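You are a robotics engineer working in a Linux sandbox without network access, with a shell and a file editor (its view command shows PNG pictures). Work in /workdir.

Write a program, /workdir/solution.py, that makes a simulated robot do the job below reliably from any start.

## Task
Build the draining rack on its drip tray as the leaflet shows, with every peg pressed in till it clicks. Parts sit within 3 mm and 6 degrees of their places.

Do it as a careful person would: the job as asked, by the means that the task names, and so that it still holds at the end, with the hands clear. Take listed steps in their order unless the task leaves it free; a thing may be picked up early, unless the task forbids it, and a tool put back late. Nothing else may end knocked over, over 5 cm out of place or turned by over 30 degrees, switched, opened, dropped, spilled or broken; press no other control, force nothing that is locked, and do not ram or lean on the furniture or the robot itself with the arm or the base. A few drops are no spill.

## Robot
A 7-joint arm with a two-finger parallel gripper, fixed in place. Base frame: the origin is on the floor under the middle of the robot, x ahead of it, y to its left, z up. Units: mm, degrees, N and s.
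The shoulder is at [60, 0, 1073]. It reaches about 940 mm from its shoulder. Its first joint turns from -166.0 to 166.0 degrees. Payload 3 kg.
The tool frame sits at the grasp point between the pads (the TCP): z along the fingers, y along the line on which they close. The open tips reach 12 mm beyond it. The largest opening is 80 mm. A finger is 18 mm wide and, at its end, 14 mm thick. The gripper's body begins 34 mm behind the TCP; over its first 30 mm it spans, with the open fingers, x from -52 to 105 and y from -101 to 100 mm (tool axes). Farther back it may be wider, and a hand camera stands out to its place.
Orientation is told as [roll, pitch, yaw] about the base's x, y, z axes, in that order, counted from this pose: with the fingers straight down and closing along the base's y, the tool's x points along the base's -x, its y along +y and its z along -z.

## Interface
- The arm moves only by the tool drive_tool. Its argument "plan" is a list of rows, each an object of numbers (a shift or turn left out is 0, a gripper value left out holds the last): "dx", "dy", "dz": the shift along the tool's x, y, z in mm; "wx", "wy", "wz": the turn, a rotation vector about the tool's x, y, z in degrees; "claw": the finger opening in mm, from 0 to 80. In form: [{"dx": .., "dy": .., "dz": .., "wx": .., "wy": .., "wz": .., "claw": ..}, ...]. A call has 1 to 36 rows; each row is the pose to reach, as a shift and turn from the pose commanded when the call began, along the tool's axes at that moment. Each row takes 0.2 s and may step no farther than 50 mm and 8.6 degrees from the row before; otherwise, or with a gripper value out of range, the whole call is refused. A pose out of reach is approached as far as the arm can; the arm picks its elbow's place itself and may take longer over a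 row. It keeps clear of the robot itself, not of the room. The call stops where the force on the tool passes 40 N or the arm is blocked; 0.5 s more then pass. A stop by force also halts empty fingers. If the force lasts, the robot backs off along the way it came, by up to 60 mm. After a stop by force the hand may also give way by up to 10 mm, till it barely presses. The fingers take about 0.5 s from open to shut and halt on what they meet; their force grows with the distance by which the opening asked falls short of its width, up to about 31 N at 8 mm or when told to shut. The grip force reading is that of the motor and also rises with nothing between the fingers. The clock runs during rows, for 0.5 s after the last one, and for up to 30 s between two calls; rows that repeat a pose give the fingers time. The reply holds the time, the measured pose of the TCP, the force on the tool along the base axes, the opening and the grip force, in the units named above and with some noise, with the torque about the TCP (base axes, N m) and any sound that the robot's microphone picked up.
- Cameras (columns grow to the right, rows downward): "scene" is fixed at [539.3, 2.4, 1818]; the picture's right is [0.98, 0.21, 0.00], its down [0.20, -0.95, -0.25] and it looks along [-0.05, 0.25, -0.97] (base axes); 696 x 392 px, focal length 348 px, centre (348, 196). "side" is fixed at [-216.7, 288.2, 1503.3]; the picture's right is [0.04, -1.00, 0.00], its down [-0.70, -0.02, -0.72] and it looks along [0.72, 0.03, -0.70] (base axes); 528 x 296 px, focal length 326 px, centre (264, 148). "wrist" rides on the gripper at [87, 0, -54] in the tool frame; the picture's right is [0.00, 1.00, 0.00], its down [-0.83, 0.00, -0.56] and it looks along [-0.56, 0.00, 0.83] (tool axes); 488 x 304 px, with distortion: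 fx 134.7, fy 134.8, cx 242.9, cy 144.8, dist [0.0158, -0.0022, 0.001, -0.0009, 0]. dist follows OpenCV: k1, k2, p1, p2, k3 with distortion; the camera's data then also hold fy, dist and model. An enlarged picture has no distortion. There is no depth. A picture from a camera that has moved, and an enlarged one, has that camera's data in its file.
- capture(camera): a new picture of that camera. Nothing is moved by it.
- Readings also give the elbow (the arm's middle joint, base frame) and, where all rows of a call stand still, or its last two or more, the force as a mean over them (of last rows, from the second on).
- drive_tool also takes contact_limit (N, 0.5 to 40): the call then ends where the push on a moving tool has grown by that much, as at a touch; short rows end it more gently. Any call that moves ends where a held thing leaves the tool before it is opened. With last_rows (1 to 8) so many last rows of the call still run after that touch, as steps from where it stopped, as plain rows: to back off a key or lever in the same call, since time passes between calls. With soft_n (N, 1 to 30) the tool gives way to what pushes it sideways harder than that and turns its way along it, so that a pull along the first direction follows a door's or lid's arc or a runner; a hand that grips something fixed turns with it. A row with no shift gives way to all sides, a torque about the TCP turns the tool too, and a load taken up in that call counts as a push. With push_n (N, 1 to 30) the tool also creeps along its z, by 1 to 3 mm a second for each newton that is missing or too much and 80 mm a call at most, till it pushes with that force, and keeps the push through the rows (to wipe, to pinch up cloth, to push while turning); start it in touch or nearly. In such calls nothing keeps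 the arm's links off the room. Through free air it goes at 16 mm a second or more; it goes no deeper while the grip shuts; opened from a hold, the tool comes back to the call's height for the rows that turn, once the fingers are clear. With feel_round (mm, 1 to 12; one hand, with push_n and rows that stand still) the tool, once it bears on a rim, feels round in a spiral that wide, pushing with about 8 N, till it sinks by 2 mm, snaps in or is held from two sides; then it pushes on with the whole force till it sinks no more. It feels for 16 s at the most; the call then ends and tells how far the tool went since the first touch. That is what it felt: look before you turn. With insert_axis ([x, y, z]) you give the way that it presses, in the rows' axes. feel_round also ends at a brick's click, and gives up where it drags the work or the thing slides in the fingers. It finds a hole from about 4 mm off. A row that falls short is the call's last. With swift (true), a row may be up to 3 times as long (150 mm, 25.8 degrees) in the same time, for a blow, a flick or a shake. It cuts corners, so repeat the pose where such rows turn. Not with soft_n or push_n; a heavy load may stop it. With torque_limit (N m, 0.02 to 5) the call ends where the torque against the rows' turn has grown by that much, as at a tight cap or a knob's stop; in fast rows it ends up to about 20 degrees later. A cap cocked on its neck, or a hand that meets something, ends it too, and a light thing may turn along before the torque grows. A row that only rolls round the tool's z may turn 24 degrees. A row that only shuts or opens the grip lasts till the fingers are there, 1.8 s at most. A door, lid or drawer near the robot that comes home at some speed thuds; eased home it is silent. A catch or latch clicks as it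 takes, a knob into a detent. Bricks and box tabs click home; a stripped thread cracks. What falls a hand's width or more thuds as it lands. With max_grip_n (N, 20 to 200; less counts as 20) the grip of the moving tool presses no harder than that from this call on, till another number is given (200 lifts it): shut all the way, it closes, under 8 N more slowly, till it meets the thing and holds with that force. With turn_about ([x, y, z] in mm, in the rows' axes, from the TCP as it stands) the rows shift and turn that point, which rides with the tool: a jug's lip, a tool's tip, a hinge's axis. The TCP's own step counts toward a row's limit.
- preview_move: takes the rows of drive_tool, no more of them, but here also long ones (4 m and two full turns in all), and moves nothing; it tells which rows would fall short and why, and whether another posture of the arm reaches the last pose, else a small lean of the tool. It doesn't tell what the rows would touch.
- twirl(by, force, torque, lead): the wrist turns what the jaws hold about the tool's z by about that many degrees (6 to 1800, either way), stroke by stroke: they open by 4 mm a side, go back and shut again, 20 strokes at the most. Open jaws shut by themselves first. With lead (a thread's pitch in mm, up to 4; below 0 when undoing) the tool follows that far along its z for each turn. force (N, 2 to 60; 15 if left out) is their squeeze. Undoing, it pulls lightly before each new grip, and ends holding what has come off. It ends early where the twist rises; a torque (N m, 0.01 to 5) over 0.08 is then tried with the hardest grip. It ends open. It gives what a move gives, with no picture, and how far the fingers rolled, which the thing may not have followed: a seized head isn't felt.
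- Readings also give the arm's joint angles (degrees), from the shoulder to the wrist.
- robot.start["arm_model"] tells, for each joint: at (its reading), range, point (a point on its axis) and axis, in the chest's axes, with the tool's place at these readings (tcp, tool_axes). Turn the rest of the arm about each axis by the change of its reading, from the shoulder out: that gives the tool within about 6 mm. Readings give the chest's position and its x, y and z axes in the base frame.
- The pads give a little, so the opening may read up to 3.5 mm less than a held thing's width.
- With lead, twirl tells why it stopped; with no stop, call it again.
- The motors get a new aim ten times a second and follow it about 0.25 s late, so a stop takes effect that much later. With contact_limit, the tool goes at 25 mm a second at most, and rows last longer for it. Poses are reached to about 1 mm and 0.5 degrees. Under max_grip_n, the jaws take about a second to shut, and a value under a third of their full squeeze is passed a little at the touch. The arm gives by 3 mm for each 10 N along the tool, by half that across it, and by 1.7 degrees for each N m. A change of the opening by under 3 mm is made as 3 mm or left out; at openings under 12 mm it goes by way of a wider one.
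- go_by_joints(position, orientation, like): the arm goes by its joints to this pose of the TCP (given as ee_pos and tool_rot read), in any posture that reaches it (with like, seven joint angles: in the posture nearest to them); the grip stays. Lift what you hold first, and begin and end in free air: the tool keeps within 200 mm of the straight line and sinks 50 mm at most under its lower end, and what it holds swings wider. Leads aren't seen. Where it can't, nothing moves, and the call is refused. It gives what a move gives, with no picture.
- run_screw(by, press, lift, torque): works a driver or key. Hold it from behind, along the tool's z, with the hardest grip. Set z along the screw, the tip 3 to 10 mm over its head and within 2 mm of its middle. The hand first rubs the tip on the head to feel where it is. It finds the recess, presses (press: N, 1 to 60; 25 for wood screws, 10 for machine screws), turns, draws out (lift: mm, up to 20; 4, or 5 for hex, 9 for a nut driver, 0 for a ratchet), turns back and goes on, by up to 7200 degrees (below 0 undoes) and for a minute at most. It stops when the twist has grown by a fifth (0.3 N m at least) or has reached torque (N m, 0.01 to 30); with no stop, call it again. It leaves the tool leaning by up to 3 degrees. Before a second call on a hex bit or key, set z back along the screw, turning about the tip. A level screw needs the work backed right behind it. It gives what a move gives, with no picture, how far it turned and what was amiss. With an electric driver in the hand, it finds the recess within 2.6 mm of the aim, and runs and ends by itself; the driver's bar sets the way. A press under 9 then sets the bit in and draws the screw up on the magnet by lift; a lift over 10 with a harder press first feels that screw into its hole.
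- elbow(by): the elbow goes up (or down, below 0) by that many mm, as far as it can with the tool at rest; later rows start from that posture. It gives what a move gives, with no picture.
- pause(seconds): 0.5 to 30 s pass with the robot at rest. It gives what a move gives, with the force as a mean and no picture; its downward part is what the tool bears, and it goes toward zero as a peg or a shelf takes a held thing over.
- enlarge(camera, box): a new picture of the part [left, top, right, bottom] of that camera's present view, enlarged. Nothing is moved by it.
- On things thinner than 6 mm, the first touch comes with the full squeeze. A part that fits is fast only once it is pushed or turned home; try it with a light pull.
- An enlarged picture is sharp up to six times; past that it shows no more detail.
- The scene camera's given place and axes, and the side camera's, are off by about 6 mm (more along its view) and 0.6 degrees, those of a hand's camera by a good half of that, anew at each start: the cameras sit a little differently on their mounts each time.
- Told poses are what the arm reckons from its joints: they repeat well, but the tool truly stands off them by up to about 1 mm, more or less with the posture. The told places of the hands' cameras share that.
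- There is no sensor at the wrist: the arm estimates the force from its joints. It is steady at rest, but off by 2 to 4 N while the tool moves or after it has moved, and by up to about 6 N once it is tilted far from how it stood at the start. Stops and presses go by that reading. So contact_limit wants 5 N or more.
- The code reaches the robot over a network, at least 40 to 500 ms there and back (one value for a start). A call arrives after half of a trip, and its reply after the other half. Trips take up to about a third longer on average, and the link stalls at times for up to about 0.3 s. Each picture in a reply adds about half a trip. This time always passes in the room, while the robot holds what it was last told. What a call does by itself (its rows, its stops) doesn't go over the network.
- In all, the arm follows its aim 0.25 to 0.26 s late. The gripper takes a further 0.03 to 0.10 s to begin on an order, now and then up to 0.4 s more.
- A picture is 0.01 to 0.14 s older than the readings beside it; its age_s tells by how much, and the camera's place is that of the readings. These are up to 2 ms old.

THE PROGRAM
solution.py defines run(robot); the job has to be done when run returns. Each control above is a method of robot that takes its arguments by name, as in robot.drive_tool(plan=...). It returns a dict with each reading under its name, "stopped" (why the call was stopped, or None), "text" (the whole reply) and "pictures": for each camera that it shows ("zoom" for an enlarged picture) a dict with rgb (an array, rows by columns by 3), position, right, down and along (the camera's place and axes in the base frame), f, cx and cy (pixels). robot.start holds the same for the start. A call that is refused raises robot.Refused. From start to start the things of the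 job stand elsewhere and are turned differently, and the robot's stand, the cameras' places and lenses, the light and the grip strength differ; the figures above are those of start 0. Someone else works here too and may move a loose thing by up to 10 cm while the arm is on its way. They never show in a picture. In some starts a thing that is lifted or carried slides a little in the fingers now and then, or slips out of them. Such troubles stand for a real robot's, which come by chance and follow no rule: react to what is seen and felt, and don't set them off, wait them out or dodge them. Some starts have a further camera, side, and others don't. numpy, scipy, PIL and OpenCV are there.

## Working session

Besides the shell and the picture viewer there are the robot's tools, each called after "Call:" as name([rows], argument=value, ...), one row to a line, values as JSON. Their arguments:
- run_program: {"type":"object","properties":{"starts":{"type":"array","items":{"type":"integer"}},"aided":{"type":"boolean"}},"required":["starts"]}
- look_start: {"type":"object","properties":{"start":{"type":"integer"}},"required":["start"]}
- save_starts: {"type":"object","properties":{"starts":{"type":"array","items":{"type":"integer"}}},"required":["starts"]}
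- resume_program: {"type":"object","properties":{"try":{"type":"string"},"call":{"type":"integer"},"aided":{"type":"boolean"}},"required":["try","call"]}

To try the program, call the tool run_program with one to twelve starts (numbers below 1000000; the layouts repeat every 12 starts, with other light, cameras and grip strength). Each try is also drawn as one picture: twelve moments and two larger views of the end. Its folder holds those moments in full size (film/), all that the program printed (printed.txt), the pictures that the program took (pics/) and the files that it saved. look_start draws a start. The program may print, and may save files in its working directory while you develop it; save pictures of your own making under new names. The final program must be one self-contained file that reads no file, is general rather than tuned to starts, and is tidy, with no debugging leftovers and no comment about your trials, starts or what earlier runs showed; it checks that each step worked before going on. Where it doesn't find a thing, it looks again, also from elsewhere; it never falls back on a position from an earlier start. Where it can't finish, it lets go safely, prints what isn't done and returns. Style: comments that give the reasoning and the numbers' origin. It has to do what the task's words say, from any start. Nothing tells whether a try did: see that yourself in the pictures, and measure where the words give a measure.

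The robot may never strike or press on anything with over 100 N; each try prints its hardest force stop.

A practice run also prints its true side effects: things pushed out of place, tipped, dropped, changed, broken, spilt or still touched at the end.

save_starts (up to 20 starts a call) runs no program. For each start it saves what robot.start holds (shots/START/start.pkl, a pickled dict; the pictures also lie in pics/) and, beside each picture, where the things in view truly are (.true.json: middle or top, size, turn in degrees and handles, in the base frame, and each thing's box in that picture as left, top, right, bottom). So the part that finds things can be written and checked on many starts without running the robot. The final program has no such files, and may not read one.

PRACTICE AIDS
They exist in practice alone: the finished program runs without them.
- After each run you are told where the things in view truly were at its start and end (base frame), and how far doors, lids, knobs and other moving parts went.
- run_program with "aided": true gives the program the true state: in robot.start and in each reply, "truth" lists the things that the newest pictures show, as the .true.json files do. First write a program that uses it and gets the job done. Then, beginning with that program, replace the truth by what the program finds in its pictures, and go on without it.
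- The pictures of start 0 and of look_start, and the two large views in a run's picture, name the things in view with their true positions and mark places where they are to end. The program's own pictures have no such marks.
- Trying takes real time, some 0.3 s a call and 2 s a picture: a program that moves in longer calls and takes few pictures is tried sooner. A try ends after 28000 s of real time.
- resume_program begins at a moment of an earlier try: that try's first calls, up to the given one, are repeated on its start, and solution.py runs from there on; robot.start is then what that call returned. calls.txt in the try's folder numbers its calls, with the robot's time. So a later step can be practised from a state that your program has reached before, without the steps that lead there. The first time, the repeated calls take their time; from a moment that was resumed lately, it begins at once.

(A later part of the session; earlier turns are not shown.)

```bash
cd /workdir; cat src/p5_job.py
```

```text
# ------------------------------------------------------------------------------------------------ job

@dataclass(eq=False)
class Part:
    kind: Kind
    pose: np.ndarray
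    seated: bool = False
    strayed: bool = False  # it fell or was moved, so a peg may have changed ends
    blocked: bool = False  # the hand found no way to it
    doubted: bool = False  # things were jostled since it was last seen in its seat


@dataclass(eq=False)
class Seat:
    kind: Kind
    offset: np.ndarray  # the part's pose there, from the one part that carries it, else from the tray
    on: tuple = ()      # the seats of the parts that carry it
    part: Part = None   # known once it has been in there

    @property
    def filled(self):
        return self.part is not None and self.part.seated


def leaflet():
    """The seats in the order of the leaflet's steps; of the rails the one by the ring gets its pegs first."""
    bearers = [Seat(BEARER, pose((u, 0, 13), 90 * Z)) for u in (SEAT_U, -SEAT_U)]
    rails = [Seat(RAIL, pose((0, v, 25)), tuple(bearers)) for v in (NOTCH_V, -NOTCH_V)]
    pegs = [Seat(PEG, pose((u, 0, PEG_IN_RAIL)), (rail,)) for rail in rails for u in HOLES]
    pot = Seat(POT, pose((*RING, 45)))
    tall_pegs = [Seat(TALL_PEG, pose((*socket, 65))) for socket in SOCKETS]
    return [*bearers, *rails, *pegs, pot, Seat(DIVIDER, DIVIDER_IN_POT, (pot,)), *tall_pegs]


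class Job:
    BENCH_Z = 750  # about the height of the bench; the tray's own is then measured
    # An empty hand travels this high over the tray: above the tallest part, even one that was moved.
    SAFE_HEIGHT = 165
    # Shifts away from the robot, the smallest first, for a pose in free air that is too far or too near.
    DETOURS = np.array(sorted(range(-400, 201, 20), key=abs))

    def __init__(self, robot):
        self.robot, self.arm = robot, Arm(robot)
        self.camera = Camera()
        self.lens = robot.start["pictures"]["wrist"]
        self.eye = inv(self.arm.pose) @ View(self.lens, self.camera).told  # in the tool's frame
        self.tray, self.parts, self.seats = None, [], leaflet()
        self.load = None      # the held part and its pose in the tool's frame
        self.jostled = False  # whether the loose tray may have been pushed since it was last measured
        self.mirages = []     # where a search has looked in vain: such places come last in the next one
        self.rng = np.random.default_rng(0)

    def others(self, part):
        return [other for other in self.parts if other is not part]

    def room(self, without=None):
        return HeightMap(self.tray, self.others(without))

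    def on_tray(self, part):
        return HeightMap.within(*(inv(self.tray) @ part.pose)[:2, 3], TRAY_AREA, 10)

    def carrier(self, seat):
        """The shape and the measured pose, made level, of what a seat is reckoned from."""
        if len(seat.on) != 1:
            return FITTINGS, self.tray
        part = seat.on[0].part
        return part.kind.shape, pose(part.pose[:3, 3], turn_of(part.pose)[2] * Z)

    def target(self, seat):
        return self.carrier(seat)[1] @ seat.offset

    # ---- moving and looking

    def travel(self, goal, claw=None):
        """Up, across and down: as low as is safe with a part, so that one that slips doesn't fall far."""
        arm = self.arm
        height = 0
        if self.tray is not None:
            openings = np.linspace(arm.width, arm.width if claw is None else claw, 3)
            points = [HAND.skin(12), *both_fingers(FINGER.skin(7), openings)]
            if self.load:
                points.append(apply(self.load[1], self.load[0].kind.shape.skin(8)))
            else:
                height = self.tray[2, 3] + self.SAFE_HEIGHT
            way = np.vstack([arm.aim[None], arm.path(goal, 12, 4)])
            room = self.room(self.load and self.load[0])
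            height = max(height, np.max(way[:, 2, 3] + 15 - room.clearance(way, np.vstack(points), 20)))
        (*rise, top), (*descent, over) = self.climb(arm.aim, height), self.climb(goal, height)
        for via in (*rise, top)[1:]:
            arm.go(via)
        arm.go(over, claw)
        for via in descent[::-1]:
            arm.go(via)

    def climb(self, T, height):
        """The way from T straight up to this height. If that is out of reach, it bends after 100 mm."""
        if height < T[2, 3] + 1:
            return [T]
        top = raised(T, height - T[2, 3])
        if height < T[2, 3] + 100 or np.isfinite(self.arm.solve(top[None])[1][0]):
            return [T, top]
        outward = about(Z, self.arm.bearing(top[:3, 3]))[:3, 0]
        return [T, raised(T, 100), self.arm.eased(pose(np.outer(self.DETOURS, outward)) @ top)]

    def shoot(self, points=None, zoom=4):
        """A wrist picture from where the hand is: of all that it sees, or closed in on these points."""
        size = np.array(self.lens["rgb"].shape[1::-1])
        middle, share = size / 2, 1
        if points is not None:
            seen = apply(inv(self.arm.pose @ self.eye), points)
            pixels = (self.lens["cx"], self.lens["cy"]) + self.lens["f"] * seen[:, :2] / np.maximum(seen[:, 2:], 10)
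            low, high = np.clip(pixels.min(0) - 14, 0, size), np.clip(pixels.max(0) + 14, 0, size)
            share = np.clip(np.max((high - low) / size), 1 / zoom, 1)
            middle = np.clip((low + high) / 2, share * size / 2, size - share * size / 2)
        box = np.r_[middle - share * size / 2, middle + share * size / 2]
        reply = self.arm.listen(self.robot.enlarge(camera="wrist", box=[int(round(edge)) for edge in box]))
        return View(reply["pictures"]["zoom"], self.camera, self.arm.pose, self.arm.width)

    def hover(self, point, height, ahead=0, aside=0, yaw=0, lean=0, claw=80):
        """Takes the hand over a point, the camera on the robot's side; or as near to that as it can."""
        bearing = self.arm.bearing(point)
        shifts = self.DETOURS
        offsets = np.c_[ahead + shifts, np.full(len(shifts), aside), height + np.maximum(-shifts, 0) / 3]
        poses = pose(point, bearing * Z) @ pose(offsets, yaw * Z) @ about(Y, -lean) @ DOWN
        if self.tray is not None:
            short = self.tray[2, 3] + self.SAFE_HEIGHT - poses[:, 2, 3]
            poses = self.over_all(raised(poses, np.maximum(short, 0)), claw)
        self.travel(self.arm.eased(poses), claw)
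        self.arm.square_up()

    def over_all(self, poses, opening):
        """The poses, raised where need be so that the hand stays 30 mm clear of all that is known."""
        hand = np.vstack([HAND.skin(12), both_fingers(FINGER.skin(7), opening)])
        return raised(poses, np.maximum(30 - self.room().clearance(poses, hand, 30), 0))

    def look(self, part, T, yaw=0):
        """Two close views, 110 mm apart, of a part that is thought to be at T."""
        corners = apply(T, np.vstack(part.kind.shape.pieces))
        top = np.r_[T[:2, 3], corners[:, 2].max()]
        offsets = corners - top
        radii = norm(offsets[:, :2], axis=1)
        facing = about(Z, self.arm.bearing(top))[:3, :3]
        # Views from along a lying part would tell little of its height: they are taken across it.
        across = np.cross(Z, offsets[radii.argmax()]) / radii.max() if radii.max() > 35 else facing[:, 1]
        nearer = 1 if (self.arm.pose[:3, 3] - top) @ across > 0 else -1
        views = []
        for side in (nearer, -nearer):
            ahead, aside, _ = 55 * side * across @ facing
            self.hover(top, 85 + 0.7 * radii.max(), ahead, aside, yaw)
            views.append(self.shoot(corners))
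            views[-1].cover(self.others(part))
        return views

    # ---- finding things

    def find_tray(self):
        """Finds the tray from the ceiling, then from above it, and calibrates the wrist camera on it."""
        arm, middle = self.arm, np.array([[np.mean(TRAY_AREA[0]), 0, 0]])
        for swivel in (0, -70, 70):  # the arm may hide too much: then it swings aside
            if swivel:
                aside = about(Z, arm.bearing(arm.pose[:3, 3]) + swivel)
                self.travel(pose(arm.shoulder) @ aside @ pose((400, 0, 50)) @ DOWN)
            size = self.robot.start["pictures"]["scene"]["rgb"].shape
            view = View(self.robot.enlarge(camera="scene", box=[0, 0, size[1], size[0]])["pictures"]["zoom"], Camera())
            axis = view.pose[:3, 2]
            centre = view.pose[:3, 3] + axis * (self.BENCH_Z - view.pose[2, 3]) / axis[2]
            likeness, rough = match_tray(view, centre, 600, 8, (330, 130), range(0, 360, 5), [self.BENCH_Z])
            if likeness < 0.45:
                continue
            centre = apply(rough, middle)[0]
            self.hover(centre, 300, ahead=-40)
            wide = self.shoot()
            yaws = turn_of(rough)[2] + np.add.outer((0, 180), range(-8, 9, 2)).ravel()
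            likeness, tray = match_tray(wide, centre, 130, 3, (40, 40), yaws, self.BENCH_Z + np.arange(-48, 49, 8))
            if likeness < 0.65:
                continue
            self.tray = tray
            # Views from different distances, sides and leans tell the camera's errors from the tray's place.
            centre, corners = apply(tray, middle)[0], apply(tray, np.vstack(FITTINGS.pieces))
            views, pad_views = [self.shoot(corners)], []
            for height, ahead, yaw, lean in ((200, -70, 0, 25), (200, -20, 80, 0), (200, -20, -80, 0),
                                             (180, 30, 0, -22)):
                self.hover(centre, height, ahead, yaw=yaw, lean=lean)
                views.append(self.shoot(corners))
            for opening in (30, 70):  # leaning back, the camera has the white tray behind the pads
                self.hover(tray[:3, 3], 130, ahead=-45, lean=-22, claw=opening)
                pad_views.append(self.shoot(apply(arm.pose, both_fingers(FINGER.skin(7), opening))))
            self.camera.white = tray_white(views, tray)
            self.tray, match = calibrate(views, pad_views, tray)
            if match.support > 0.7:
                arm.bench = self.tray
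                return
            self.tray, self.camera.mount = None, pose()
        raise Trouble("the tray was not found")

    def track_tray(self):
        """Measures the tray anew if it may have been pushed. What sits on it has gone along."""
        if not self.jostled:
            return
        corners, views = apply(self.tray, np.vstack(FITTINGS.pieces)), []
        for aside in (-50, 50):
            self.hover(corners.mean(0), 200, -20, aside)
            views.append(self.shoot(corners))
            views[-1].cover(self.parts)
        tray, match = fit_pose(views, FITTINGS, self.tray, np.diag((5.0, 5, 0.3, 0, 0, 2)), (10, 8, 6, 4, 2.5, 1.5))
        move, self.jostled = tray @ inv(self.tray), False
        for part in self.parts:
            part.doubted = True
        # Two views are good to about 1 mm, so a smaller change is no news.
        if match.support > 0.6 and norm((apply(move, corners) - corners)[:, :2], axis=1).max() > 1.5:
            move[2, 3] = 0
            self.tray = move @ self.tray
            for part in self.parts:
                if part.seated:
                    part.pose = move @ part.pose

    def survey(self, spots, yaw=0, height=290):
        """Wide views from high over these places in the tray's frame."""
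        views = []
        for spot in apply(self.tray, np.array(spots, float)):
            self.hover(spot, height, ahead=-50, yaw=yaw)
            views.append(self.shoot(apply(pose(spot, self.arm.bearing(spot) * Z),
                                          block((-200, 230), (-280, 280), (0,)))))
        return views

    def survey_bench(self, again=False):
        along = np.arange(-420, 600, 190) + 95 * again
        if norm(self.arm.pose[:3, 3] - apply(self.tray, 600 * X[None])) < 600:
            along = along[::-1]
        return self.survey([(u, 40 if again else -30, 0) for u in along], yaw=40 * again)

    def confirm(self, part, guess):
        """Looks closely where the part may be, and takes its pose from that if it is there."""
        room, views = self.room(part), self.look(part, guess)
        for pot in self.others(part):
            if part.kind is DIVIDER and pot.kind is POT and norm((pot.pose - guess)[:2, 3]) < 30:
                shape, T, match = measure_seated(views, DIVIDER, pot.pose @ DIVIDER_IN_POT)
                if is_there(views, shape, T, match):
                    part.pose = T
                    return True
        T, match = measure(views, part.kind, guess, room)
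        if 0.55 < match.support < 0.76:  # in doubt: glare and shadows fall differently from another side
            views += self.look(part, T, yaw=60)
            T, match = max((measure(views, part.kind, start, room) for start in (guess, T)),
                           key=lambda item: item[1].quality)
        taken = any(other.kind.shape.distance(apply(inv(other.pose), T[None, :3, 3]))[0] < 2
                    for other in self.others(part) if other.kind is not POT)  # by a part that is known already
        if taken or not is_there(views, part.kind.shape, T, match):
            return False
        known = part.pose is not None and norm((T - part.pose)[:3, 3]) < 25 and angle(T[:3, 2], part.pose[:3, 2]) < 45
        part.pose = T
        if abs(T[2, 2]) > 0.9 and part.kind is POT:
            part.pose = T if (T[2, 2] > 0) == mouth_up(views, T) else T @ UPSIDE_DOWN
        elif part.kind in (PEG, POT) and not known:
            self.tell_ends(part)
        return True

    def tell_ends(self, part):
        """Looks at both ends of a peg or pot that has fallen, from 45 degrees above, to see which is its foot."""
        part.strayed, T = True, part.pose
        if abs(T[2, 2]) > 0.9:  # a peg that still stands is taken to be the right way up
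            part.pose = T @ UPSIDE_DOWN if T[2, 2] < 0 else T
            return
        bearing, scores = self.arm.bearing(T[:3, 3]), []
        yaw = (np.degrees(np.arctan2(T[1, 2], T[0, 2])) - bearing) % 180 - 90  # the hand's length along the part
        detours = pose(np.outer(self.DETOURS, about(Z, bearing)[:3, 0]))
        for end in (T @ UPSIDE_DOWN, T):
            above = pose(T[:3, 3] + 140 * end[:3, 2] * (1, 1, 0) + 55 * Z, (bearing + yaw) * Z) @ pose(60 * X) @ DOWN
            self.travel(self.arm.eased(self.over_all(detours @ above, 80)), 80)
            corners = part.kind.shape.pieces[0]
            view = self.shoot(apply(end, corners[corners[:, 2] > 0]), zoom=6)
            view.cover(self.others(part))
            seen, _ = fit_pose([view], part.kind.shape, end, freedom(end, (0.7, 0.7, 0.7), (0.5, 0.5, 0)), (2, 1))
            scores.append(footness(view, seen) if part.kind is PEG else mouth_shade([view], seen))
        if scores[1] > scores[0]:
            part.pose = T @ UPSIDE_DOWN

    def search(self, part, views, near=None):
        for view in views:
            view.cover(self.others(part))
        found = candidates(views, part.kind, self.room(part), near)
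< truncated lines 284-390 >
... def line_up(self, target, height):
        """Carries the part to so high above a pose. Gives the tool's pose for having it there."""
        self.arm.slide(25 * Z)  # slowly out of whatever it stands in; the holder is 20 deep
        self.travel(raised(target @ inv(self.load[1]), height + 20))
        self.check_hold()
        tool = self.tool_for(target)
        if norm(turn_of(tool @ inv(self.arm.pose))) > 5:
            self.travel(raised(tool, height + 20))
        self.arm.settle(raised(tool, height))
        return tool

    def let_go(self, opening):
        arm, (part, in_hand) = self.arm, self.load
        if arm.push > 6:  # the arm gives by 0.3 mm for each newton, and would spring down
            arm.slide(0.3 * (arm.push - 3) * Z)
        part.pose, self.load = arm.pose @ in_hand, None
        arm.grip(opening)
        arm.slide(Planner(arm, self.room(part)).run_up(arm.pose, opening))

    def put_down(self, target):
        """Stands or lays the part on the board, lowering it till it touches."""
        self.line_up(target, 10)
        self.arm.slide(-(10 + MOST_SLIDE) * Z, 6, stride=3)
        self.let_go(min(80, self.arm.width + 24))

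    def shove(self, part, start, shift):
        """Pushes a lying peg along with the shut fingers."""
        arm = self.arm
        self.travel(raised(start, 35), 0)
        for aside in (0, 1.5, -1.5):  # the groove in the holder is only 4 wider than the fingers
            arm.settle(raised(start @ pose(aside * X), 25))
            if not arm.slide(-25 * Z, 8, stride=5):
                break
        else:
            raise Trouble("the fingers met something")
        self.jostled = True
        before = arm.pose
        arm.slide(shift, 10, stride=8)
        part.pose = pose((arm.pose - before)[:3, 3] - 4 * shift / norm(shift)) @ part.pose
        arm.slide(-3 * shift / norm(shift))

    def bear_down(self, tool, short, force):
        """Steps down till there is a click, a push of this force, or the tool is so far short of this pose.

        Steps of 2.5 mm add 8 N at most. They push straighter than push_n does, and unlike a stop at a
        touch, after which the hand gives way, they tell the true depth. Gives the height left over.
        """
        arm = self.arm
        for _ in range(24):
            if arm.clicked or arm.pose[2, 3] - tool[2, 3] < short or arm.push > force:
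                break
            arm.slide(-2.5 * Z)
        return arm.pose[2, 3] - tool[2, 3]

    def rock(self, tool, short, pull):
        """Shifts the pressing hand a little to each side, first the way it is pulled, till it drops so far.

        That frees a peg which friction keeps hanging on its chamfer. Tells whether it dropped.
        """
        arm, start = self.arm, self.arm.aim
        ways = about(Z, np.degrees(np.arctan2(pull[1], pull[0])) + np.array([0, 90, 180, 270]))[:, :3, 0]
        for shift in (*(1.7 * ways), np.zeros(3)):
            arm.slide(shift + (start - arm.aim)[:3, 3])
            if arm.pose[2, 3] - tool[2, 3] < short:
                return True
        return False

    def set_in(self, seat):
        """Lowers a part that fits loosely into its seat, feeling for the way in if it meets an edge."""
        arm, entry = self.arm, self.load[0].kind.entry
        for _ in range(3):
            tool = self.line_up(self.target(seat), entry + 7)
            unloaded = arm.push
            arm.slide((tool[2, 3] - MOST_SLIDE - arm.aim[2, 3]) * Z, 8, stride=5)
            proud = self.bear_down(tool, 2, unloaded + 9)
            if proud > 4:  # edges are met 7 mm or more over the seat
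                self.jostled = True
                arm.drive([pose()] * 5, push_n=10, feel_round=5, insert_axis=(-arm.pose[2, :3]).tolist())
                proud = self.bear_down(tool, 2, unloaded + 9)
            if proud <= 4:
                return self.let_go(min(80, arm.width + Planner.RELEASE))
            arm.slide(max(0, entry - 15 - proud) * Z)
        raise Trouble("it would not go in")

    def press_in(self, seat):
        """Presses the held peg into its hole; with a hand that leans too much, only stands it in there.

        Its chamfer finds the hole from 2 mm off. Feeling round would tilt it in the fingers, so after a
        miss the aim is put right by a picture. A peg that hangs on its chamfer pops in at about 10 N,
        its catch takes 15 N, and at about 23 N it slides in the fingers.
        """
        arm, (part, in_hand), target = self.arm, self.load, self.target(seat)
        entry, tool = part.kind.entry, target @ inv(in_hand)
        offset = part.kind.foot(part.pose) - part.kind.foot(target)
        if norm(offset[:2]) < 4 and offset[2] < entry - 3:  # it stands in its hole already, maybe askew
            arm.go(raised(tool, max(offset[2], 5)))
        else:
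            tool = self.line_up(target, entry + 4)
        straight = angle(tool[:3, 2], -Z) < Planner.PRESS_LEAN
        for attempt in range(8):
            unloaded = arm.force
            entered = (self.bear_down(tool, 7, unloaded[2] + 12) < entry - 5.5  # the catch begins 5 short of the seat
                       or self.rock(tool, entry - 5.5, arm.force - unloaded))
            if entered and straight:
                self.bear_down(tool, -MOST_SLIDE, unloaded[2] + 24)
            if arm.clicked:
                break
            view = self.check_hold()
            held = arm.pose @ self.load[1]
            proud = held[2, 3] - target[2, 3]
            if proud < 2.5 and part.strayed:
                self.load = part, self.load[1] @ UPSIDE_DOWN
                raise Trouble("it met no catch, so it is upside down")
            if proud < entry - 6:
                break
            held, aim = measure_miss(view, part.kind, held, target, self.carrier(seat))
            self.load, self.jostled = (part, inv(arm.pose) @ held), True
            arm.slide((arm.pose[2, 3] + 4 - arm.aim[2, 3]) * Z)
            # Where pictures don't help, ever wider random tries do.
            tool = self.tool_for(pose(self.rng.normal(0, 0.3 * attempt, 3) * (1, 1, 0)) @ aim)
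            arm.settle(raised(tool, entry + 4))
        else:
            raise Trouble("its hole was not found")
        self.let_go(arm.width + Planner.RELEASE)
        if straight and not arm.clicked:
            raise Trouble("it did not click")

    def is_seated(self, part, seat):
        """Whether the part is seen in its seat, from any of three sides."""
        self.track_tray()
        part.doubted, target = False, self.target(seat)
        for yaw in (0, 60, -60):
            views = self.look(part, target, yaw)
            shape, T, match = measure_seated(views, part.kind, target)
            if is_there(views, shape, T, match) and (part.kind is not POT or mouth_up(views, T)):
                part.pose = T
                if part.kind.is_at(T, target):
                    return True
        return False

    def stays(self, part):
        """Whether a part is in its seat, as far as is known; if that is in doubt it is looked at again."""
        if part.seated and part.doubted:
            part.seated = self.is_seated(part, next(seat for seat in self.seats if seat.part is part))
        return part.seated

    def free_hand(self):
        """After trouble: puts a held part down on the nearest free spot, or else right where it is."""
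        arm = self.arm
        if arm.holding:
            part, in_hand = self.load
            part.pose = arm.pose @ in_hand
            with suppress(Trouble):
                self.put_down(Planner(arm, self.room(part)).parking(part, in_hand, arm.width))
        if arm.holding:
            with suppress(Trouble):
                arm.slide((self.tray[2, 3] + TABLE_Z - arm.pose[2, 3]) * Z, 6, stride=2)
                self.let_go(min(80, arm.width + 24))
        if self.load:  # it fell, somewhere under the hand
            part, in_hand = self.load
            T = arm.pose @ in_hand
            part.pose, self.load = raised(T, -self.room(part).lift(T, part.kind.shape.skin(8))), None

    # ---- the job

    def insert(self, part, seat):
        """Puts the held part into its seat. Tells whether it is home, and not just stood there."""
        if part.kind.clicks:
            self.press_in(seat)
            return self.arm.clicked
        self.set_in(seat)
        if not self.is_seated(part, seat):
            raise Trouble("it is not seen in its place")
        return True

    def book(self, part, seat):
        """Notes that the part is home."""
        seat.part, part.seated, self.arm.clicked = part, True, False
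        if part.kind.clicks:
            part.pose = self.target(seat)
        if part.kind is PEG:  # from now on it is a piece of its rail
            rail = seat.on[0].part
            rail.kind = RAILS[RAILS.index(rail.kind) + 1]
            self.parts.remove(part)

    def bring(self, part, seat=None, avoid=()):
        """Brings a part into its seat, or else aside, trying again after trouble. False: there is no way to."""
        failures = 0
        for _ in range(30):
            try:
                self.track_tray()
                if seat and not all(self.stays(under.part) for under in seat.on):
                    return False
                if not self.stays(part):
                    self.locate(part)
                target = seat and self.target(seat)
                if seat and part.kind.is_at(part.pose, target) and (
                        self.arm.clicked if part.kind.clicks else self.is_seated(part, seat)):
                    return True  # it went home in the very move that went wrong
                self.arm.clicked = False
                self.notice_changes(part)
                planner = Planner(self.arm, self.room(part))
                plan = planner.plan(part, target, avoid, failures)
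                if plan is None:
                    stroke = planner.shove(part)
                    if stroke is None:
                        return False
                    self.shove(part, *stroke)
                    continue
                self.take(part, plan)
                part.seated = part.blocked = False
                if not plan.final:
                    self.put_down(plan.target)
                if seat is None or plan.final and self.insert(part, seat):
                    return True
            except Trouble as trouble:
                print(f"{part.kind.name}: {trouble}")
                self.free_hand()
                self.jostled |= self.on_tray(part)
                failures += trouble.gravity
                if failures >= 10:
                    break
        raise Trouble(f"a {part.kind.name} could not be brought to its place")

    def resting_on(self, part):
        """The parts that sit loosely on this one."""
        return [seat.part for seat in self.seats
                if seat.filled and not seat.kind.clicks and any(under.part is part for under in seat.on)]

    def obstacles(self, part, target):
        """As few parts as will do that have to go for this one to get to the target, the uppermost first."""
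        def feasible(gone):
            planner = Planner(self.arm, HeightMap(self.tray, [p for p in self.others(part) if p not in gone]))
            return planner.plan(part, target) is not None or planner.shove(part) is not None

        seated = [seat.part for seat in self.seats if seat.filled and not seat.kind.clicks]
        gone = seated + [other for other in self.others(part) if not other.seated]
        if not feasible(gone):
            raise Trouble(f"there is no way to take a {part.kind.name}")
        for other in list(gone):  # what is built already is the first to be let off
            rest = [third for third in gone if third is not other]
            far = min(norm((other.pose - T)[:2, 3]) for T in (part.pose, target)) > 400
            if not any(other in self.resting_on(third) for third in rest) and (far or feasible(rest)):
                gone = rest
        return gone[::-1]

    def make_way(self, part, seat):
        """Puts aside what keeps the hand from a part; if that was built already, then the part as well."""
        target = self.target(seat)
        obstacles = self.obstacles(part, target)
        dismantled = any(other.seated for other in obstacles)
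        for other in obstacles:
            if not self.resting_on(other):
                self.bring(other, avoid=(part.pose[:3, 3], target[:3, 3]))
        if dismantled:
            self.bring(part)

    def choose(self, seat):
        """The part for a seat. One that fell on the tray comes first, as every further peg hems it in more;
        then upright ones, which leaves room to turn the others over."""
        owned = [other.part for other in self.seats]
        free = [part for part in self.parts if part.kind is seat.kind and part not in owned]
        return seat.part or min(free, key=lambda part: (not self.on_tray(part), part.blocked, part.pose[2, 2] < 0.9))

    def fill_seats(self):
        """Always goes on with the first empty seat, so what had to come off again is put back in its turn."""
        for _ in range(len(self.seats) + 20):
            seat = next((seat for seat in self.seats if not seat.filled), None)
            if seat is None:
                return
            part = self.choose(seat)
            if self.resting_on(part):
                self.bring(self.resting_on(part)[-1])
            elif self.bring(part, seat):
                self.book(part, seat)
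            elif all(under.filled for under in seat.on):
                part.blocked = True
                if self.on_tray(part) or self.choose(seat).blocked:  # else its fellows go first, and make room
                    self.make_way(part, seat)

    def inspect(self):
        """Looks once more at the parts that only their weight holds in place. Tells whether all are there."""
        for seat in self.seats:
            if seat.filled and not seat.kind.clicks:
                seat.part.seated = self.is_seated(seat.part, seat)
        return all(seat.filled for seat in self.seats)

    def build(self):
        self.find_tray()
        self.find_parts()
        for _ in range(2):
            self.fill_seats()
            if self.inspect():
                return

    def withdraw(self):
        self.free_hand()
        if self.tray is not None:
            self.hover(self.tray[:3, 3], 300, ahead=-150)

    def report(self):
        empty = Counter(seat.kind.name for seat in self.seats if not seat.filled)
        if not empty:
            return "The rack is built, and every peg has clicked."
        return "Not in place: " + ", ".join(f"{count} x {name}" for name, count in empty.items())


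def run(robot):
    job = Job(robot)
    for stage in (job.build, job.withdraw):
        try:
            stage()
        except (Trouble, robot.Refused) as trouble:
            print(f"Stopped: {trouble}")
    print(job.report())
```

```bash
cd /workdir; sed -n 280,392p src/p5_job.py
```

```text
    def search(self, part, views, near=None):
        for view in views:
            view.cover(self.others(part))
        found = candidates(views, part.kind, self.room(part), near)
        if part.kind.clicks:  # a peg may also have rolled close beside or under another part
            found += candidates(views, part.kind, HeightMap(self.tray, []), near)
        if part.kind is POT:
            found += fallen_pots(views, self.room(part), near)
        least = 0.04 if part.kind.clicks else 0.3  # a peg is only 6 pixels wide in these views
        likeliest = []
        for T, score in sorted(found, key=lambda item: -item[1]):
            if score > least and all(norm((T - other)[:3, 3]) > 15 for other in likeliest):
                likeliest.append(T)
        likeliest.sort(key=lambda T: sum(norm(T[:3, 3] - spot) < 20 for spot in self.mirages))
        for T in likeliest[:3]:
            if self.confirm(part, T):
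                return True
            self.mirages.append(T[:3, 3])
        return False

    def locate(self, part):
        """Finds a part afresh: where it was last, then round there and all over the bench, each in two ways."""
        if self.confirm(part, part.pose):
            return
        last = part.pose[:3, 3]
        spot = apply(inv(self.tray), last[None])[0] * (1, 1, 0)
        if not (self.search(part, self.survey([spot - 80 * X, spot + 80 * X]), last)
                or self.search(part, self.survey([spot - 40 * Y, spot + 80 * Y], 60, 200), last)
                or self.search(part, self.survey_bench()) or self.search(part, self.survey_bench(again=True))):
            raise Lost("it was not found")

    def find_parts(self):
        """Pegs are looked for in their holder when their turn comes; all other parts lie anywhere."""
        for kind, rows, half in ((PEG, HOLDER_PLATE_V, 40), (TALL_PEG, [HOLDER_TALL_V], 65)):
            self.parts += [Part(kind, self.tray @ pose((u, v, BOARD_Z + half))) for v in rows for u in HOLDER_U]
        missing = [POT, DIVIDER, RAIL, RAIL, BEARER, BEARER]
        for again in (False, True):
            views = self.survey_bench(again)
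            for kind in list(missing):
                part = Part(kind, None)
                if self.search(part, views):
                    self.parts.append(part)
                    missing.remove(kind)
            if not missing:
                return
        raise Trouble("not found: " + ", ".join(kind.name for kind in missing))

    def notice_changes(self, part):
        """Loose parts nearby that are no longer where they were are found again, so as not to hit them."""
        view = self.shoot()
        for other in self.others(part):
            if not other.seated and not other.kind.clicks and norm((other.pose - part.pose)[:3, 3]) < 330:
                view.cover(self.others(other))
                T, match = fit_pose([view], other.kind.shape, other.pose, np.diag((2.0, 2, 0, 0, 0, 1)), (4, 3))
                if match.length > 25 and match.support < 0.45:
                    self.locate(other)

    # ---- handling

    def take(self, part, plan):
        arm, shape, planner = self.arm, part.kind.shape, Planner(self.arm, self.room(part))
        run_up = planner.run_up(plan.pick, plan.opening)
        start = pose(run_up) @ plan.pick
        # A last look, with the finger tips clear of the part: it may have been moved meanwhile.
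        above = raised(start, max(0, apply(part.pose, shape.skin(8))[:, 2].max() + 25 - start[2, 3]))
        self.travel(above, plan.opening)
        view = self.shoot(apply(part.pose, shape.skin(8)))
        view.cover(self.others(part))
        T, match = realigned([view], part.kind, *fit_pose([view], shape, part.pose, np.diag((2, 2, 0.3, 0.3, 0.3, 1))))
        if match.length > 40 and (match.support < 0.5 or norm((T - part.pose)[:3, 3]) > 4):
            raise Trouble("it is no longer where it was")
        if above[2, 3] > start[2, 3] + 1 and arm.slide((start - arm.aim)[:3, 3], 10):
            raise Trouble("the hand met something")
        arm.settle(start)
        if arm.slide(-run_up, 10) and norm((arm.pose - plan.pick)[:3, 3]) > 3:
            arm.slide(run_up / 2)
            raise Trouble("the fingers met something")
        if planner.rests_on_tips(plan.pick, plan.opening) and not arm.state["stopped"]:
            arm.slide(-3 * Z, 6, stride=1)  # a thin part that lies flat needs the tips right down on the bench
        if part.kind.on_rim(inv(plan.in_hand)):
            arm.slide(-1.2 * Z)  # about 4 N keep the tips from riding up on the peg
        self.jostled |= self.on_tray(part)
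        arm.grip(0)
        if arm.state["stopped"]:  # tips that drag on the bench can jam
            arm.slide(1.2 * Z)
            arm.grip(0)
        if not plan.width - 3.5 < arm.width < plan.width + 2:  # the pads give by up to 3.5
            arm.grip(plan.opening)
            raise Trouble("the fingers did not close on it as they should")
        offset = (inv(arm.pose) @ plan.pick)[:3, 3] * (1, 0, 1)  # across the pads it has been centred
        arm.holding, self.load = True, (part, pose(offset) @ plan.in_hand)

    def check_hold(self):
        """Sees how the part truly sits in the fingers."""
        part, in_hand = self.load
        expected = self.arm.pose @ in_hand
        view = self.shoot(np.vstack(apply(raised(expected, (0, -MOST_SLIDE)), part.kind.shape.skin(8))))
        view.cover()
        T, match = measure_hold(view, part.kind, expected)
        self.load = part, inv(view.tool) @ T
        return view

    def tool_for(self, target):
        """The tool's pose for having the held part at the target."""
        part, in_hand = self.load
        tool = target @ inv(in_hand)
        if not Planner(self.arm, self.room(part)).allows(raised(tool, 2), self.arm.width + 6):
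            raise Trouble("it has slid too far in the fingers")
        return tool

    def line_up(self, target, height):
        """Carries the part to so high above a pose. Gives the tool's pose for having it there."""
        self.arm.slide(25 * Z)  # slowly out of whatever it stands in; the holder is 20 deep
```

```bash
cd /workdir; sed -n 1,300p src/p4_vision.py
```

```text
# --------------------------------------------------------------------------------------------- vision

# Each material is a line in the plane of log(red / green) and log(green / blue), from glare to deep
# shade, with the tray taken as white. They were read off wrist pictures under varied light.
MATERIALS = {
    "board": [(0.09, 0.00), (0.24, 0.20)],
    "table": [(-0.17, 0.12), (-0.13, 0.03), (-0.05, -0.02)],
    "grey": [(0.00, 0.00), (0.00, -0.08)],  # the tray, and the pot, which is "dark" inside
    "green": [(-0.40, 0.13), (-0.90, 0.22)],
    "pale wood": [(0.01, 0.10), (0.10, 0.22), (0.20, 0.29), (0.32, 0.52)],
    "red wood": [(0.27, 0.27), (0.40, 0.42), (0.50, 0.60)],
}


def sigmoid(x):
    return 0.5 + 0.5 * np.tanh(x / 2)


def sample(image, pixels):
    """The image's values at a two-dimensional array of pixel places."""
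    pixels = pixels.astype(np.float32)
    return cv2.remap(image, pixels[..., 0], pixels[..., 1], cv2.INTER_LINEAR, borderMode=cv2.BORDER_REPLICATE)


class Camera:
    """What is learnt about a camera: how it truly sits against its told pose, and its colour cast."""

    def __init__(self):
        self.mount, self.white = pose(), np.full(3, 215.0)


class View:
    """An enlarged, so undistorted, picture; for the wrist camera with the tool's pose and opening."""

    def __init__(self, picture, camera, tool=None, opening=None):
        self.rgb = picture["rgb"].astype(np.float32)
        self.size = np.array(self.rgb.shape[1::-1])
        self.f, self.centre = picture["f"], np.array([picture["cx"], picture["cy"]]) - 0.5
        self.told = frame([picture["right"], picture["down"], picture["along"]], picture["position"])
        self.camera, self.tool, self.opening = camera, tool, opening
        self.depths, self.likeness = None, {}

    @property
    def pose(self):
        return self.told @ self.camera.mount

    def project(self, points):
        """Pixels of points in the camera's frame."""
        return self.centre + self.f * points[..., :2] / np.maximum(points[..., 2:], 1)

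    def cells(self, points, border=0):
        """The row and column of each point, and whether it lies in the picture."""
        pixels = self.project(points)
        inside = ((pixels >= border) & (pixels <= self.size - 1 - border)).all(-1) & (points[..., 2] > 10)
        pixels = np.clip(pixels + 0.5, 0, self.size - 1).astype(int)
        return (pixels[..., 1], pixels[..., 0]), inside

    def cover(self, parts=()):
        """Notes for each pixel how far off the hand or one of these parts is there."""
        body = HAND.skin(3)
        hand = np.vstack([both_fingers(FINGER.skin(1.5), self.opening), body[body[:, 0] < 30]])
        points = np.vstack([apply(self.tool, hand)] + [apply(p.pose, p.kind.shape.skin(1.5)) for p in parts])
        points = apply(inv(self.pose), points)
        cells, inside = self.cells(points)
        depths = np.full(self.rgb.shape[:2], np.inf, np.float32)
        np.minimum.at(depths, (cells[0][inside], cells[1][inside]), points[inside, 2])
        size = 2 * int(self.f / 110) + 3  # closes the gaps between the points, from 100 mm on
        self.depths = cv2.erode(depths, np.ones((size, size), np.uint8))

    def like(self, colour):
        """How much each pixel looks like this material, from 0 to 1."""
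        if not self.likeness:
            white = self.camera.white
            logs = np.log(cv2.GaussianBlur(self.rgb, (0, 0), 0.8) * (white[1] / white).astype(np.float32) + 4)
            tint = (logs[..., 0] - logs[..., 1]) + 1j * (logs[..., 1] - logs[..., 2])
            gaps = {}
            for name, line in MATERIALS.items():
                line = [complex(*point) for point in line]
                gaps[name] = np.min([abs(tint - a - (b - a) * np.clip(((tint - a) / (b - a)).real, 0, 1))
                                     for a, b in zip(line, line[1:])], axis=0)
            for name, gap in gaps.items():
                rival = np.min([g for other, g in gaps.items() if other != name], axis=0)
                self.likeness[name] = sigmoid((rival - gap) / 0.02).astype(np.float32)
            self.likeness["dark"] = self.likeness["grey"] * sigmoid((np.log(0.5 * white[1]) - logs[..., 1]) / 0.12)
            washed_out = sigmoid((self.rgb[..., :2].min(2) - 247) / 2)  # glare leaves pale wood no colour
            self.likeness["pale wood"] = np.maximum(self.likeness["pale wood"], 0.6 * washed_out)
        return self.likeness[colour]


def outline(view, shape, T):
    """Points about 3 pixels apart on the visible edges of a shape at the pose T in the camera's frame.

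    Gives the points in the shape's frame, their outward normals in the picture and their inner colours.
    """
    eye = inv(T)[:3, 3]
    loops = [(corners, colour, False) for corners, colour in zip(shape.pieces, shape.colours)]
    loops += [(corners, colour, True) for corners, facing, colour in shape.marks
              if angle(facing, (eye - corners[0]) / norm(eye - corners[0])) < 78]
    body = np.zeros(view.rgb.shape[:2], np.uint8)
    found = [(np.zeros((0, 3)), np.zeros((0, 2)), np.zeros(0, object), np.zeros(0, bool))]
    for corners, colour, is_mark in loops:
        seen = apply(T, corners)
        if seen[:, 2].min() < 5:
            continue
        pixels = view.project(seen)
        a = cv2.convexHull(pixels.astype(np.float32), returnPoints=False)[:, 0]
        if not is_mark:
            cv2.fillConvexPoly(body, np.round(pixels[a] * 16).astype(np.int32), 1, shift=4)
        b = np.roll(a, -1)
        sides = pixels[b] - pixels[a]
        lengths = norm(sides, axis=1) + 1e-9
        ends = np.cumsum(lengths)
        along = np.arange(1.5, ends[-1], 3)
        i = np.searchsorted(ends, along)
        near, far = (ends[i] - along) / seen[a[i], 2], (along - ends[i] + lengths[i]) / seen[b[i], 2]
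        points = corners[a[i]] + (corners[b[i]] - corners[a[i]]) * (far / (near + far))[:, None]
        normals = sides[i, ::-1] * (1, -1) / lengths[i, None]
        found.append((points, normals, np.full(len(i), colour, object), np.full(len(i), is_mark)))
    points, normals, colours, marked = (np.concatenate(column) for column in zip(*found))
    seen = apply(T, points)
    cells, keep = view.cells(seen, border=5)
    beyond, _ = view.cells(seen + np.c_[normals, np.zeros(len(seen))] * seen[:, 2:] * 2.5 / view.f)
    keep &= marked | (body[beyond] == 0)  # where two pieces meet there is no edge
    if view.depths is not None:
        keep &= view.depths[cells] > seen[:, 2] - 6
    return points[keep], normals[keep], colours[keep]


def edges(view, pixels, normals, colours, reach):
    """The four best edges within reach along each normal: their offsets in pixels and their strengths."""
    steps = np.arange(-int(reach) - 3, int(reach) + 3.1, 0.5)
    lines = pixels[:, None] + steps[:, None] * normals[:, None]
    sideways = (normals[:, ::-1] * (1, -1))[:, None]
    profile = sum(sample(view.rgb, lines + k * sideways) for k in (-1, 0, 1)) / 3
    slope = 2 * gaussian_filter1d(profile, 1.8, axis=1, order=1)
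    steep = norm(slope, axis=2)
    strength = np.tanh(norm(slope / (profile + 25), axis=2) / 0.08)
    for colour in set(colours) - {None}:  # an edge counts more where the part's own colour ends
        mine = colours == colour
        ending = -2 * gaussian_filter1d(sample(view.like(colour), lines[mine]), 3, axis=1, order=1)
        strength[mine] *= 0.4 + 0.6 * np.tanh(np.maximum(ending, -0.03) / 0.1)
    before, after = np.roll(steep, 1, 1), np.roll(steep, -1, 1)
    strength *= (steep >= before) & (steep > after) & (abs(steps) <= reach)
    offsets = steps + np.clip(0.25 * (before - after) / (before - 2 * steep + after - 1e-6), -0.5, 0.5)
    best = np.argsort(-strength, axis=1)[:, :4]
    return np.take_along_axis(offsets, best, 1), np.take_along_axis(strength, best, 1)


@dataclass
class Match:
    values: np.ndarray
    support: float  # the share of the visible outline that lies on an edge of the picture
    length: int     # points on the visible outline
    detail: float   # as support, but ends and notches, which alone fix some value, count as much as long sides

    @property
    def quality(self):
        return (self.support + self.detail) / 2


def fit(scene, doubt, reaches):
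    """Finds the values that lay outlines on the pictures' edges.

    scene(values) lists (view, shape, pose in that camera's frame). doubt is how far each value may be
    expected to lie from 0, and reaches how far edges are sought in each round, in mm.
    """
    doubt = np.array(doubt, float)
    values = np.zeros(len(doubt))
    for reach in reaches:
        varied = [scene(values + step) for step in 0.01 * np.eye(len(values))]
        found = []
        for k, (view, shape, T) in enumerate(scene(values)):
            points, normals, colours = outline(view, shape, T)
            if len(points) < 5:
                continue
            seen = apply(T, points)
            pixels, scale = view.project(seen), view.f / np.median(seen[:, 2])
            slopes = [np.sum((view.project(apply(other[k][2], points)) - pixels) * normals, 1) / 0.01
                      for other in varied]
            span = np.clip(reach * scale, 2.5, 40)
            found.append((np.transpose(slopes), *edges(view, pixels, normals, colours, span),
                          np.full(len(points), span), np.full(len(points), max(1.0, 0.6 * scale))))
        if not found:
            return Match(values, 0.0, 0, 0.0)
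        slopes, offsets, strengths, spans, slack = (np.concatenate(column) for column in zip(*found))
        step, rows = np.zeros(len(values)), np.arange(len(slopes))
        for share in (0.8, 0.6, 0.45, 0.35, 0.3, 0.3):  # each point trusts the strong edge near the fit so far
            misses = offsets - (slopes @ step)[:, None]
            weights = strengths / (1 + (misses / (share * spans[:, None])) ** 2) ** 2
            choice = weights.argmax(1)
            weighted = slopes.T * weights[rows, choice] / 4  # neighbours err alike: taken as 2 pixels each
            step = np.linalg.solve(weighted @ slopes + np.diag(doubt ** -2),
                                   weighted @ offsets[rows, choice] - values / doubt ** 2)
        values = values + step
    misses = offsets - (slopes @ step)[:, None]
    hits = np.max(np.minimum(1, strengths / 0.3) * (abs(misses) < slack[:, None]), axis=1)
    leverage = np.sum(slopes @ inv(slopes.T @ slopes + np.diag(doubt ** -2)) * slopes, 1)
    return Match(values, hits.mean(), len(hits), np.average(hits, weights=leverage + 1e-9))


def freedom(T, shifts, turns):
    """Six steps for nudged(): these shifts along T's axes and these turns about them."""
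    return block_diag(T[:3, :3].T * np.array(shifts)[:, None], T[:3, :3].T * np.array(turns)[:, None])


def looseness(kind, T, size):
    """Steps that each move the part's outline by about size; a long part slides more easily lengthwise."""
    half = np.vstack(kind.shape.pieces).max(0)
    radii = np.sqrt(np.sum(half ** 2) - half ** 2)
    return freedom(T, size * np.maximum(1, half / 35), np.minimum(2 * size, np.degrees(size / radii)))


def fit_pose(views, shape, guess, steps, reaches=(4, 2.5, 1.5, 1)):
    """Fits a pose that may differ from the guess by about one of each of the steps."""
    steps = steps[steps.any(1)]
    cameras, count = [inv(view.pose) for view in views], len(steps)
    # The arm's told poses are up to 1 mm off, so each of several views may shift a little on its own.
    play = 0.4 * (len(views) > 1)

    def scene(values):
        T = nudged(guess, values[:count] @ steps)
        shifts = pose(play * values[count:].reshape(-1, 2) @ (X, Y))
        return [(view, shape, shift @ camera @ T) for view, camera, shift in zip(views, cameras, shifts)]

    match = fit(scene, np.ones(count + 2 * len(views)), reaches)
    return nudged(guess, match.values[:count] @ steps), match


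def contrast(views, shape, T, tries, gap):
    """For poses near T: how unlike the picture is gap mm inside and outside the outline, from 0 to 1."""
    total, count = np.zeros(len(tries)), 40  # what shows only a short piece of outline counts for less
    for view in views:
        camera = inv(view.pose)
        points, normals, colours = outline(view, shape, camera @ T)
        if len(points) < 5:
            continue
        every = len(points) // 120 + 1
        points, normals, colours = points[::every], normals[::every], colours[::every]
        seen = apply(camera @ tries, points)
        pixels = view.project(seen)
        across = normals * np.clip(gap * view.f / np.median(seen[..., 2]), 1.5, 15)
        inner, outer = sample(view.rgb, pixels - across), sample(view.rgb, pixels + across)
        strength = np.tanh(norm((inner - outer) / ((inner + outer) / 2 + 25), axis=2) / 0.4)
        for colour in set(colours) - {None}:
            mine, like = colours == colour, view.like(colour)
            ending = sample(like, (pixels - across)[:, mine]) - sample(like, (pixels + across)[:, mine])
            strength[:, mine] = 0.3 * strength[:, mine] + 0.7 * ending
        total, count = total + every * strength.sum(1), count + every * len(points)
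    return total / count


def grope(views, shape, T, steps):
    """Homes in on a pose from several steps off, by ever closer random tries. Gives it with its contrast."""
    rng = np.random.default_rng(0)
    for size in (1.5, 1.2, 1, 0.8, 0.6, 0.4, 0.25):
        moves = rng.normal(0, size, (250, len(steps))) @ steps
        scores = contrast(views, shape, T, nudged(T, moves), 3.5 * size)
        T = nudged(T, moves[np.argsort(-scores)[:8]].mean(0))
    return T, contrast(views, shape, T, T[None], 1.5)[0]


def shown(views, colour, points):
    """The colour's likeness summed over the views at these points, and how many views see each one."""
    total = count = 0
    for view in views:
        cells, inside = view.cells(apply(inv(view.pose).astype(np.float32), points.astype(np.float32)))
        inside &= view.depths[cells] > 1e6  # what a known thing may account for is left out
        total, count = total + view.like(colour)[cells] * inside, count + inside
    return total, count


def evidence(views, kind, poses):
    """How much more of its colours the views show on the part than round it, for a stack of poses."""
    score = 0
    for colour, on, off in kind.probes:
        total, count = shown(views, colour, apply(poses, np.vstack([on, off])))
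        share = (total + 0.05) / (count + 0.25)  # a point that no view sees counts as 0.2
        score = score + share[:, :len(on)].mean(1) - 0.6 * share[:, len(on):].mean(1)
    return score / len(kind.probes)


def candidates(views, kind, room, near=None):
    """Poses in which the views may show such a part, each with its contrast, less a little for being far off."""
    grid = np.mgrid[slice(*TABLE_AREA[0], 6), slice(*TABLE_AREA[1], 6), :1]
    spots = grid.reshape(3, -1).T.astype(float)
    spots[:, 2] = room.solid[room.cells(spots)]
    wanted = room.top(spots, 0) < spots[:, 2] + 35  # not on the leaflet, whose drawings look like parts
    if near is not None:
        wanted &= norm(apply(room.tray, spots)[:, :2] - near[:2], axis=1) < 160
    colour, on, _ = kind.probes[0]
    middle, skin = pose(-on.mean(0)), spread(kind.shape.skin(3), 60)
    leaning = about(Y, (45, 60, 75, 105, 120, 135)) if kind.clicks else ()  # a peg often falls across an edge
    found = []
    for rest in (*(rest for rest, _ in kind.rests), *leaning):
        turned = rest @ middle
        places = spots - kind.shape.lowest(turned) * Z
        total, seen = shown(views, colour, apply(room.tray, places))
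        share = (total / (seen + 0.5)).reshape(grid.shape[1:3])
```

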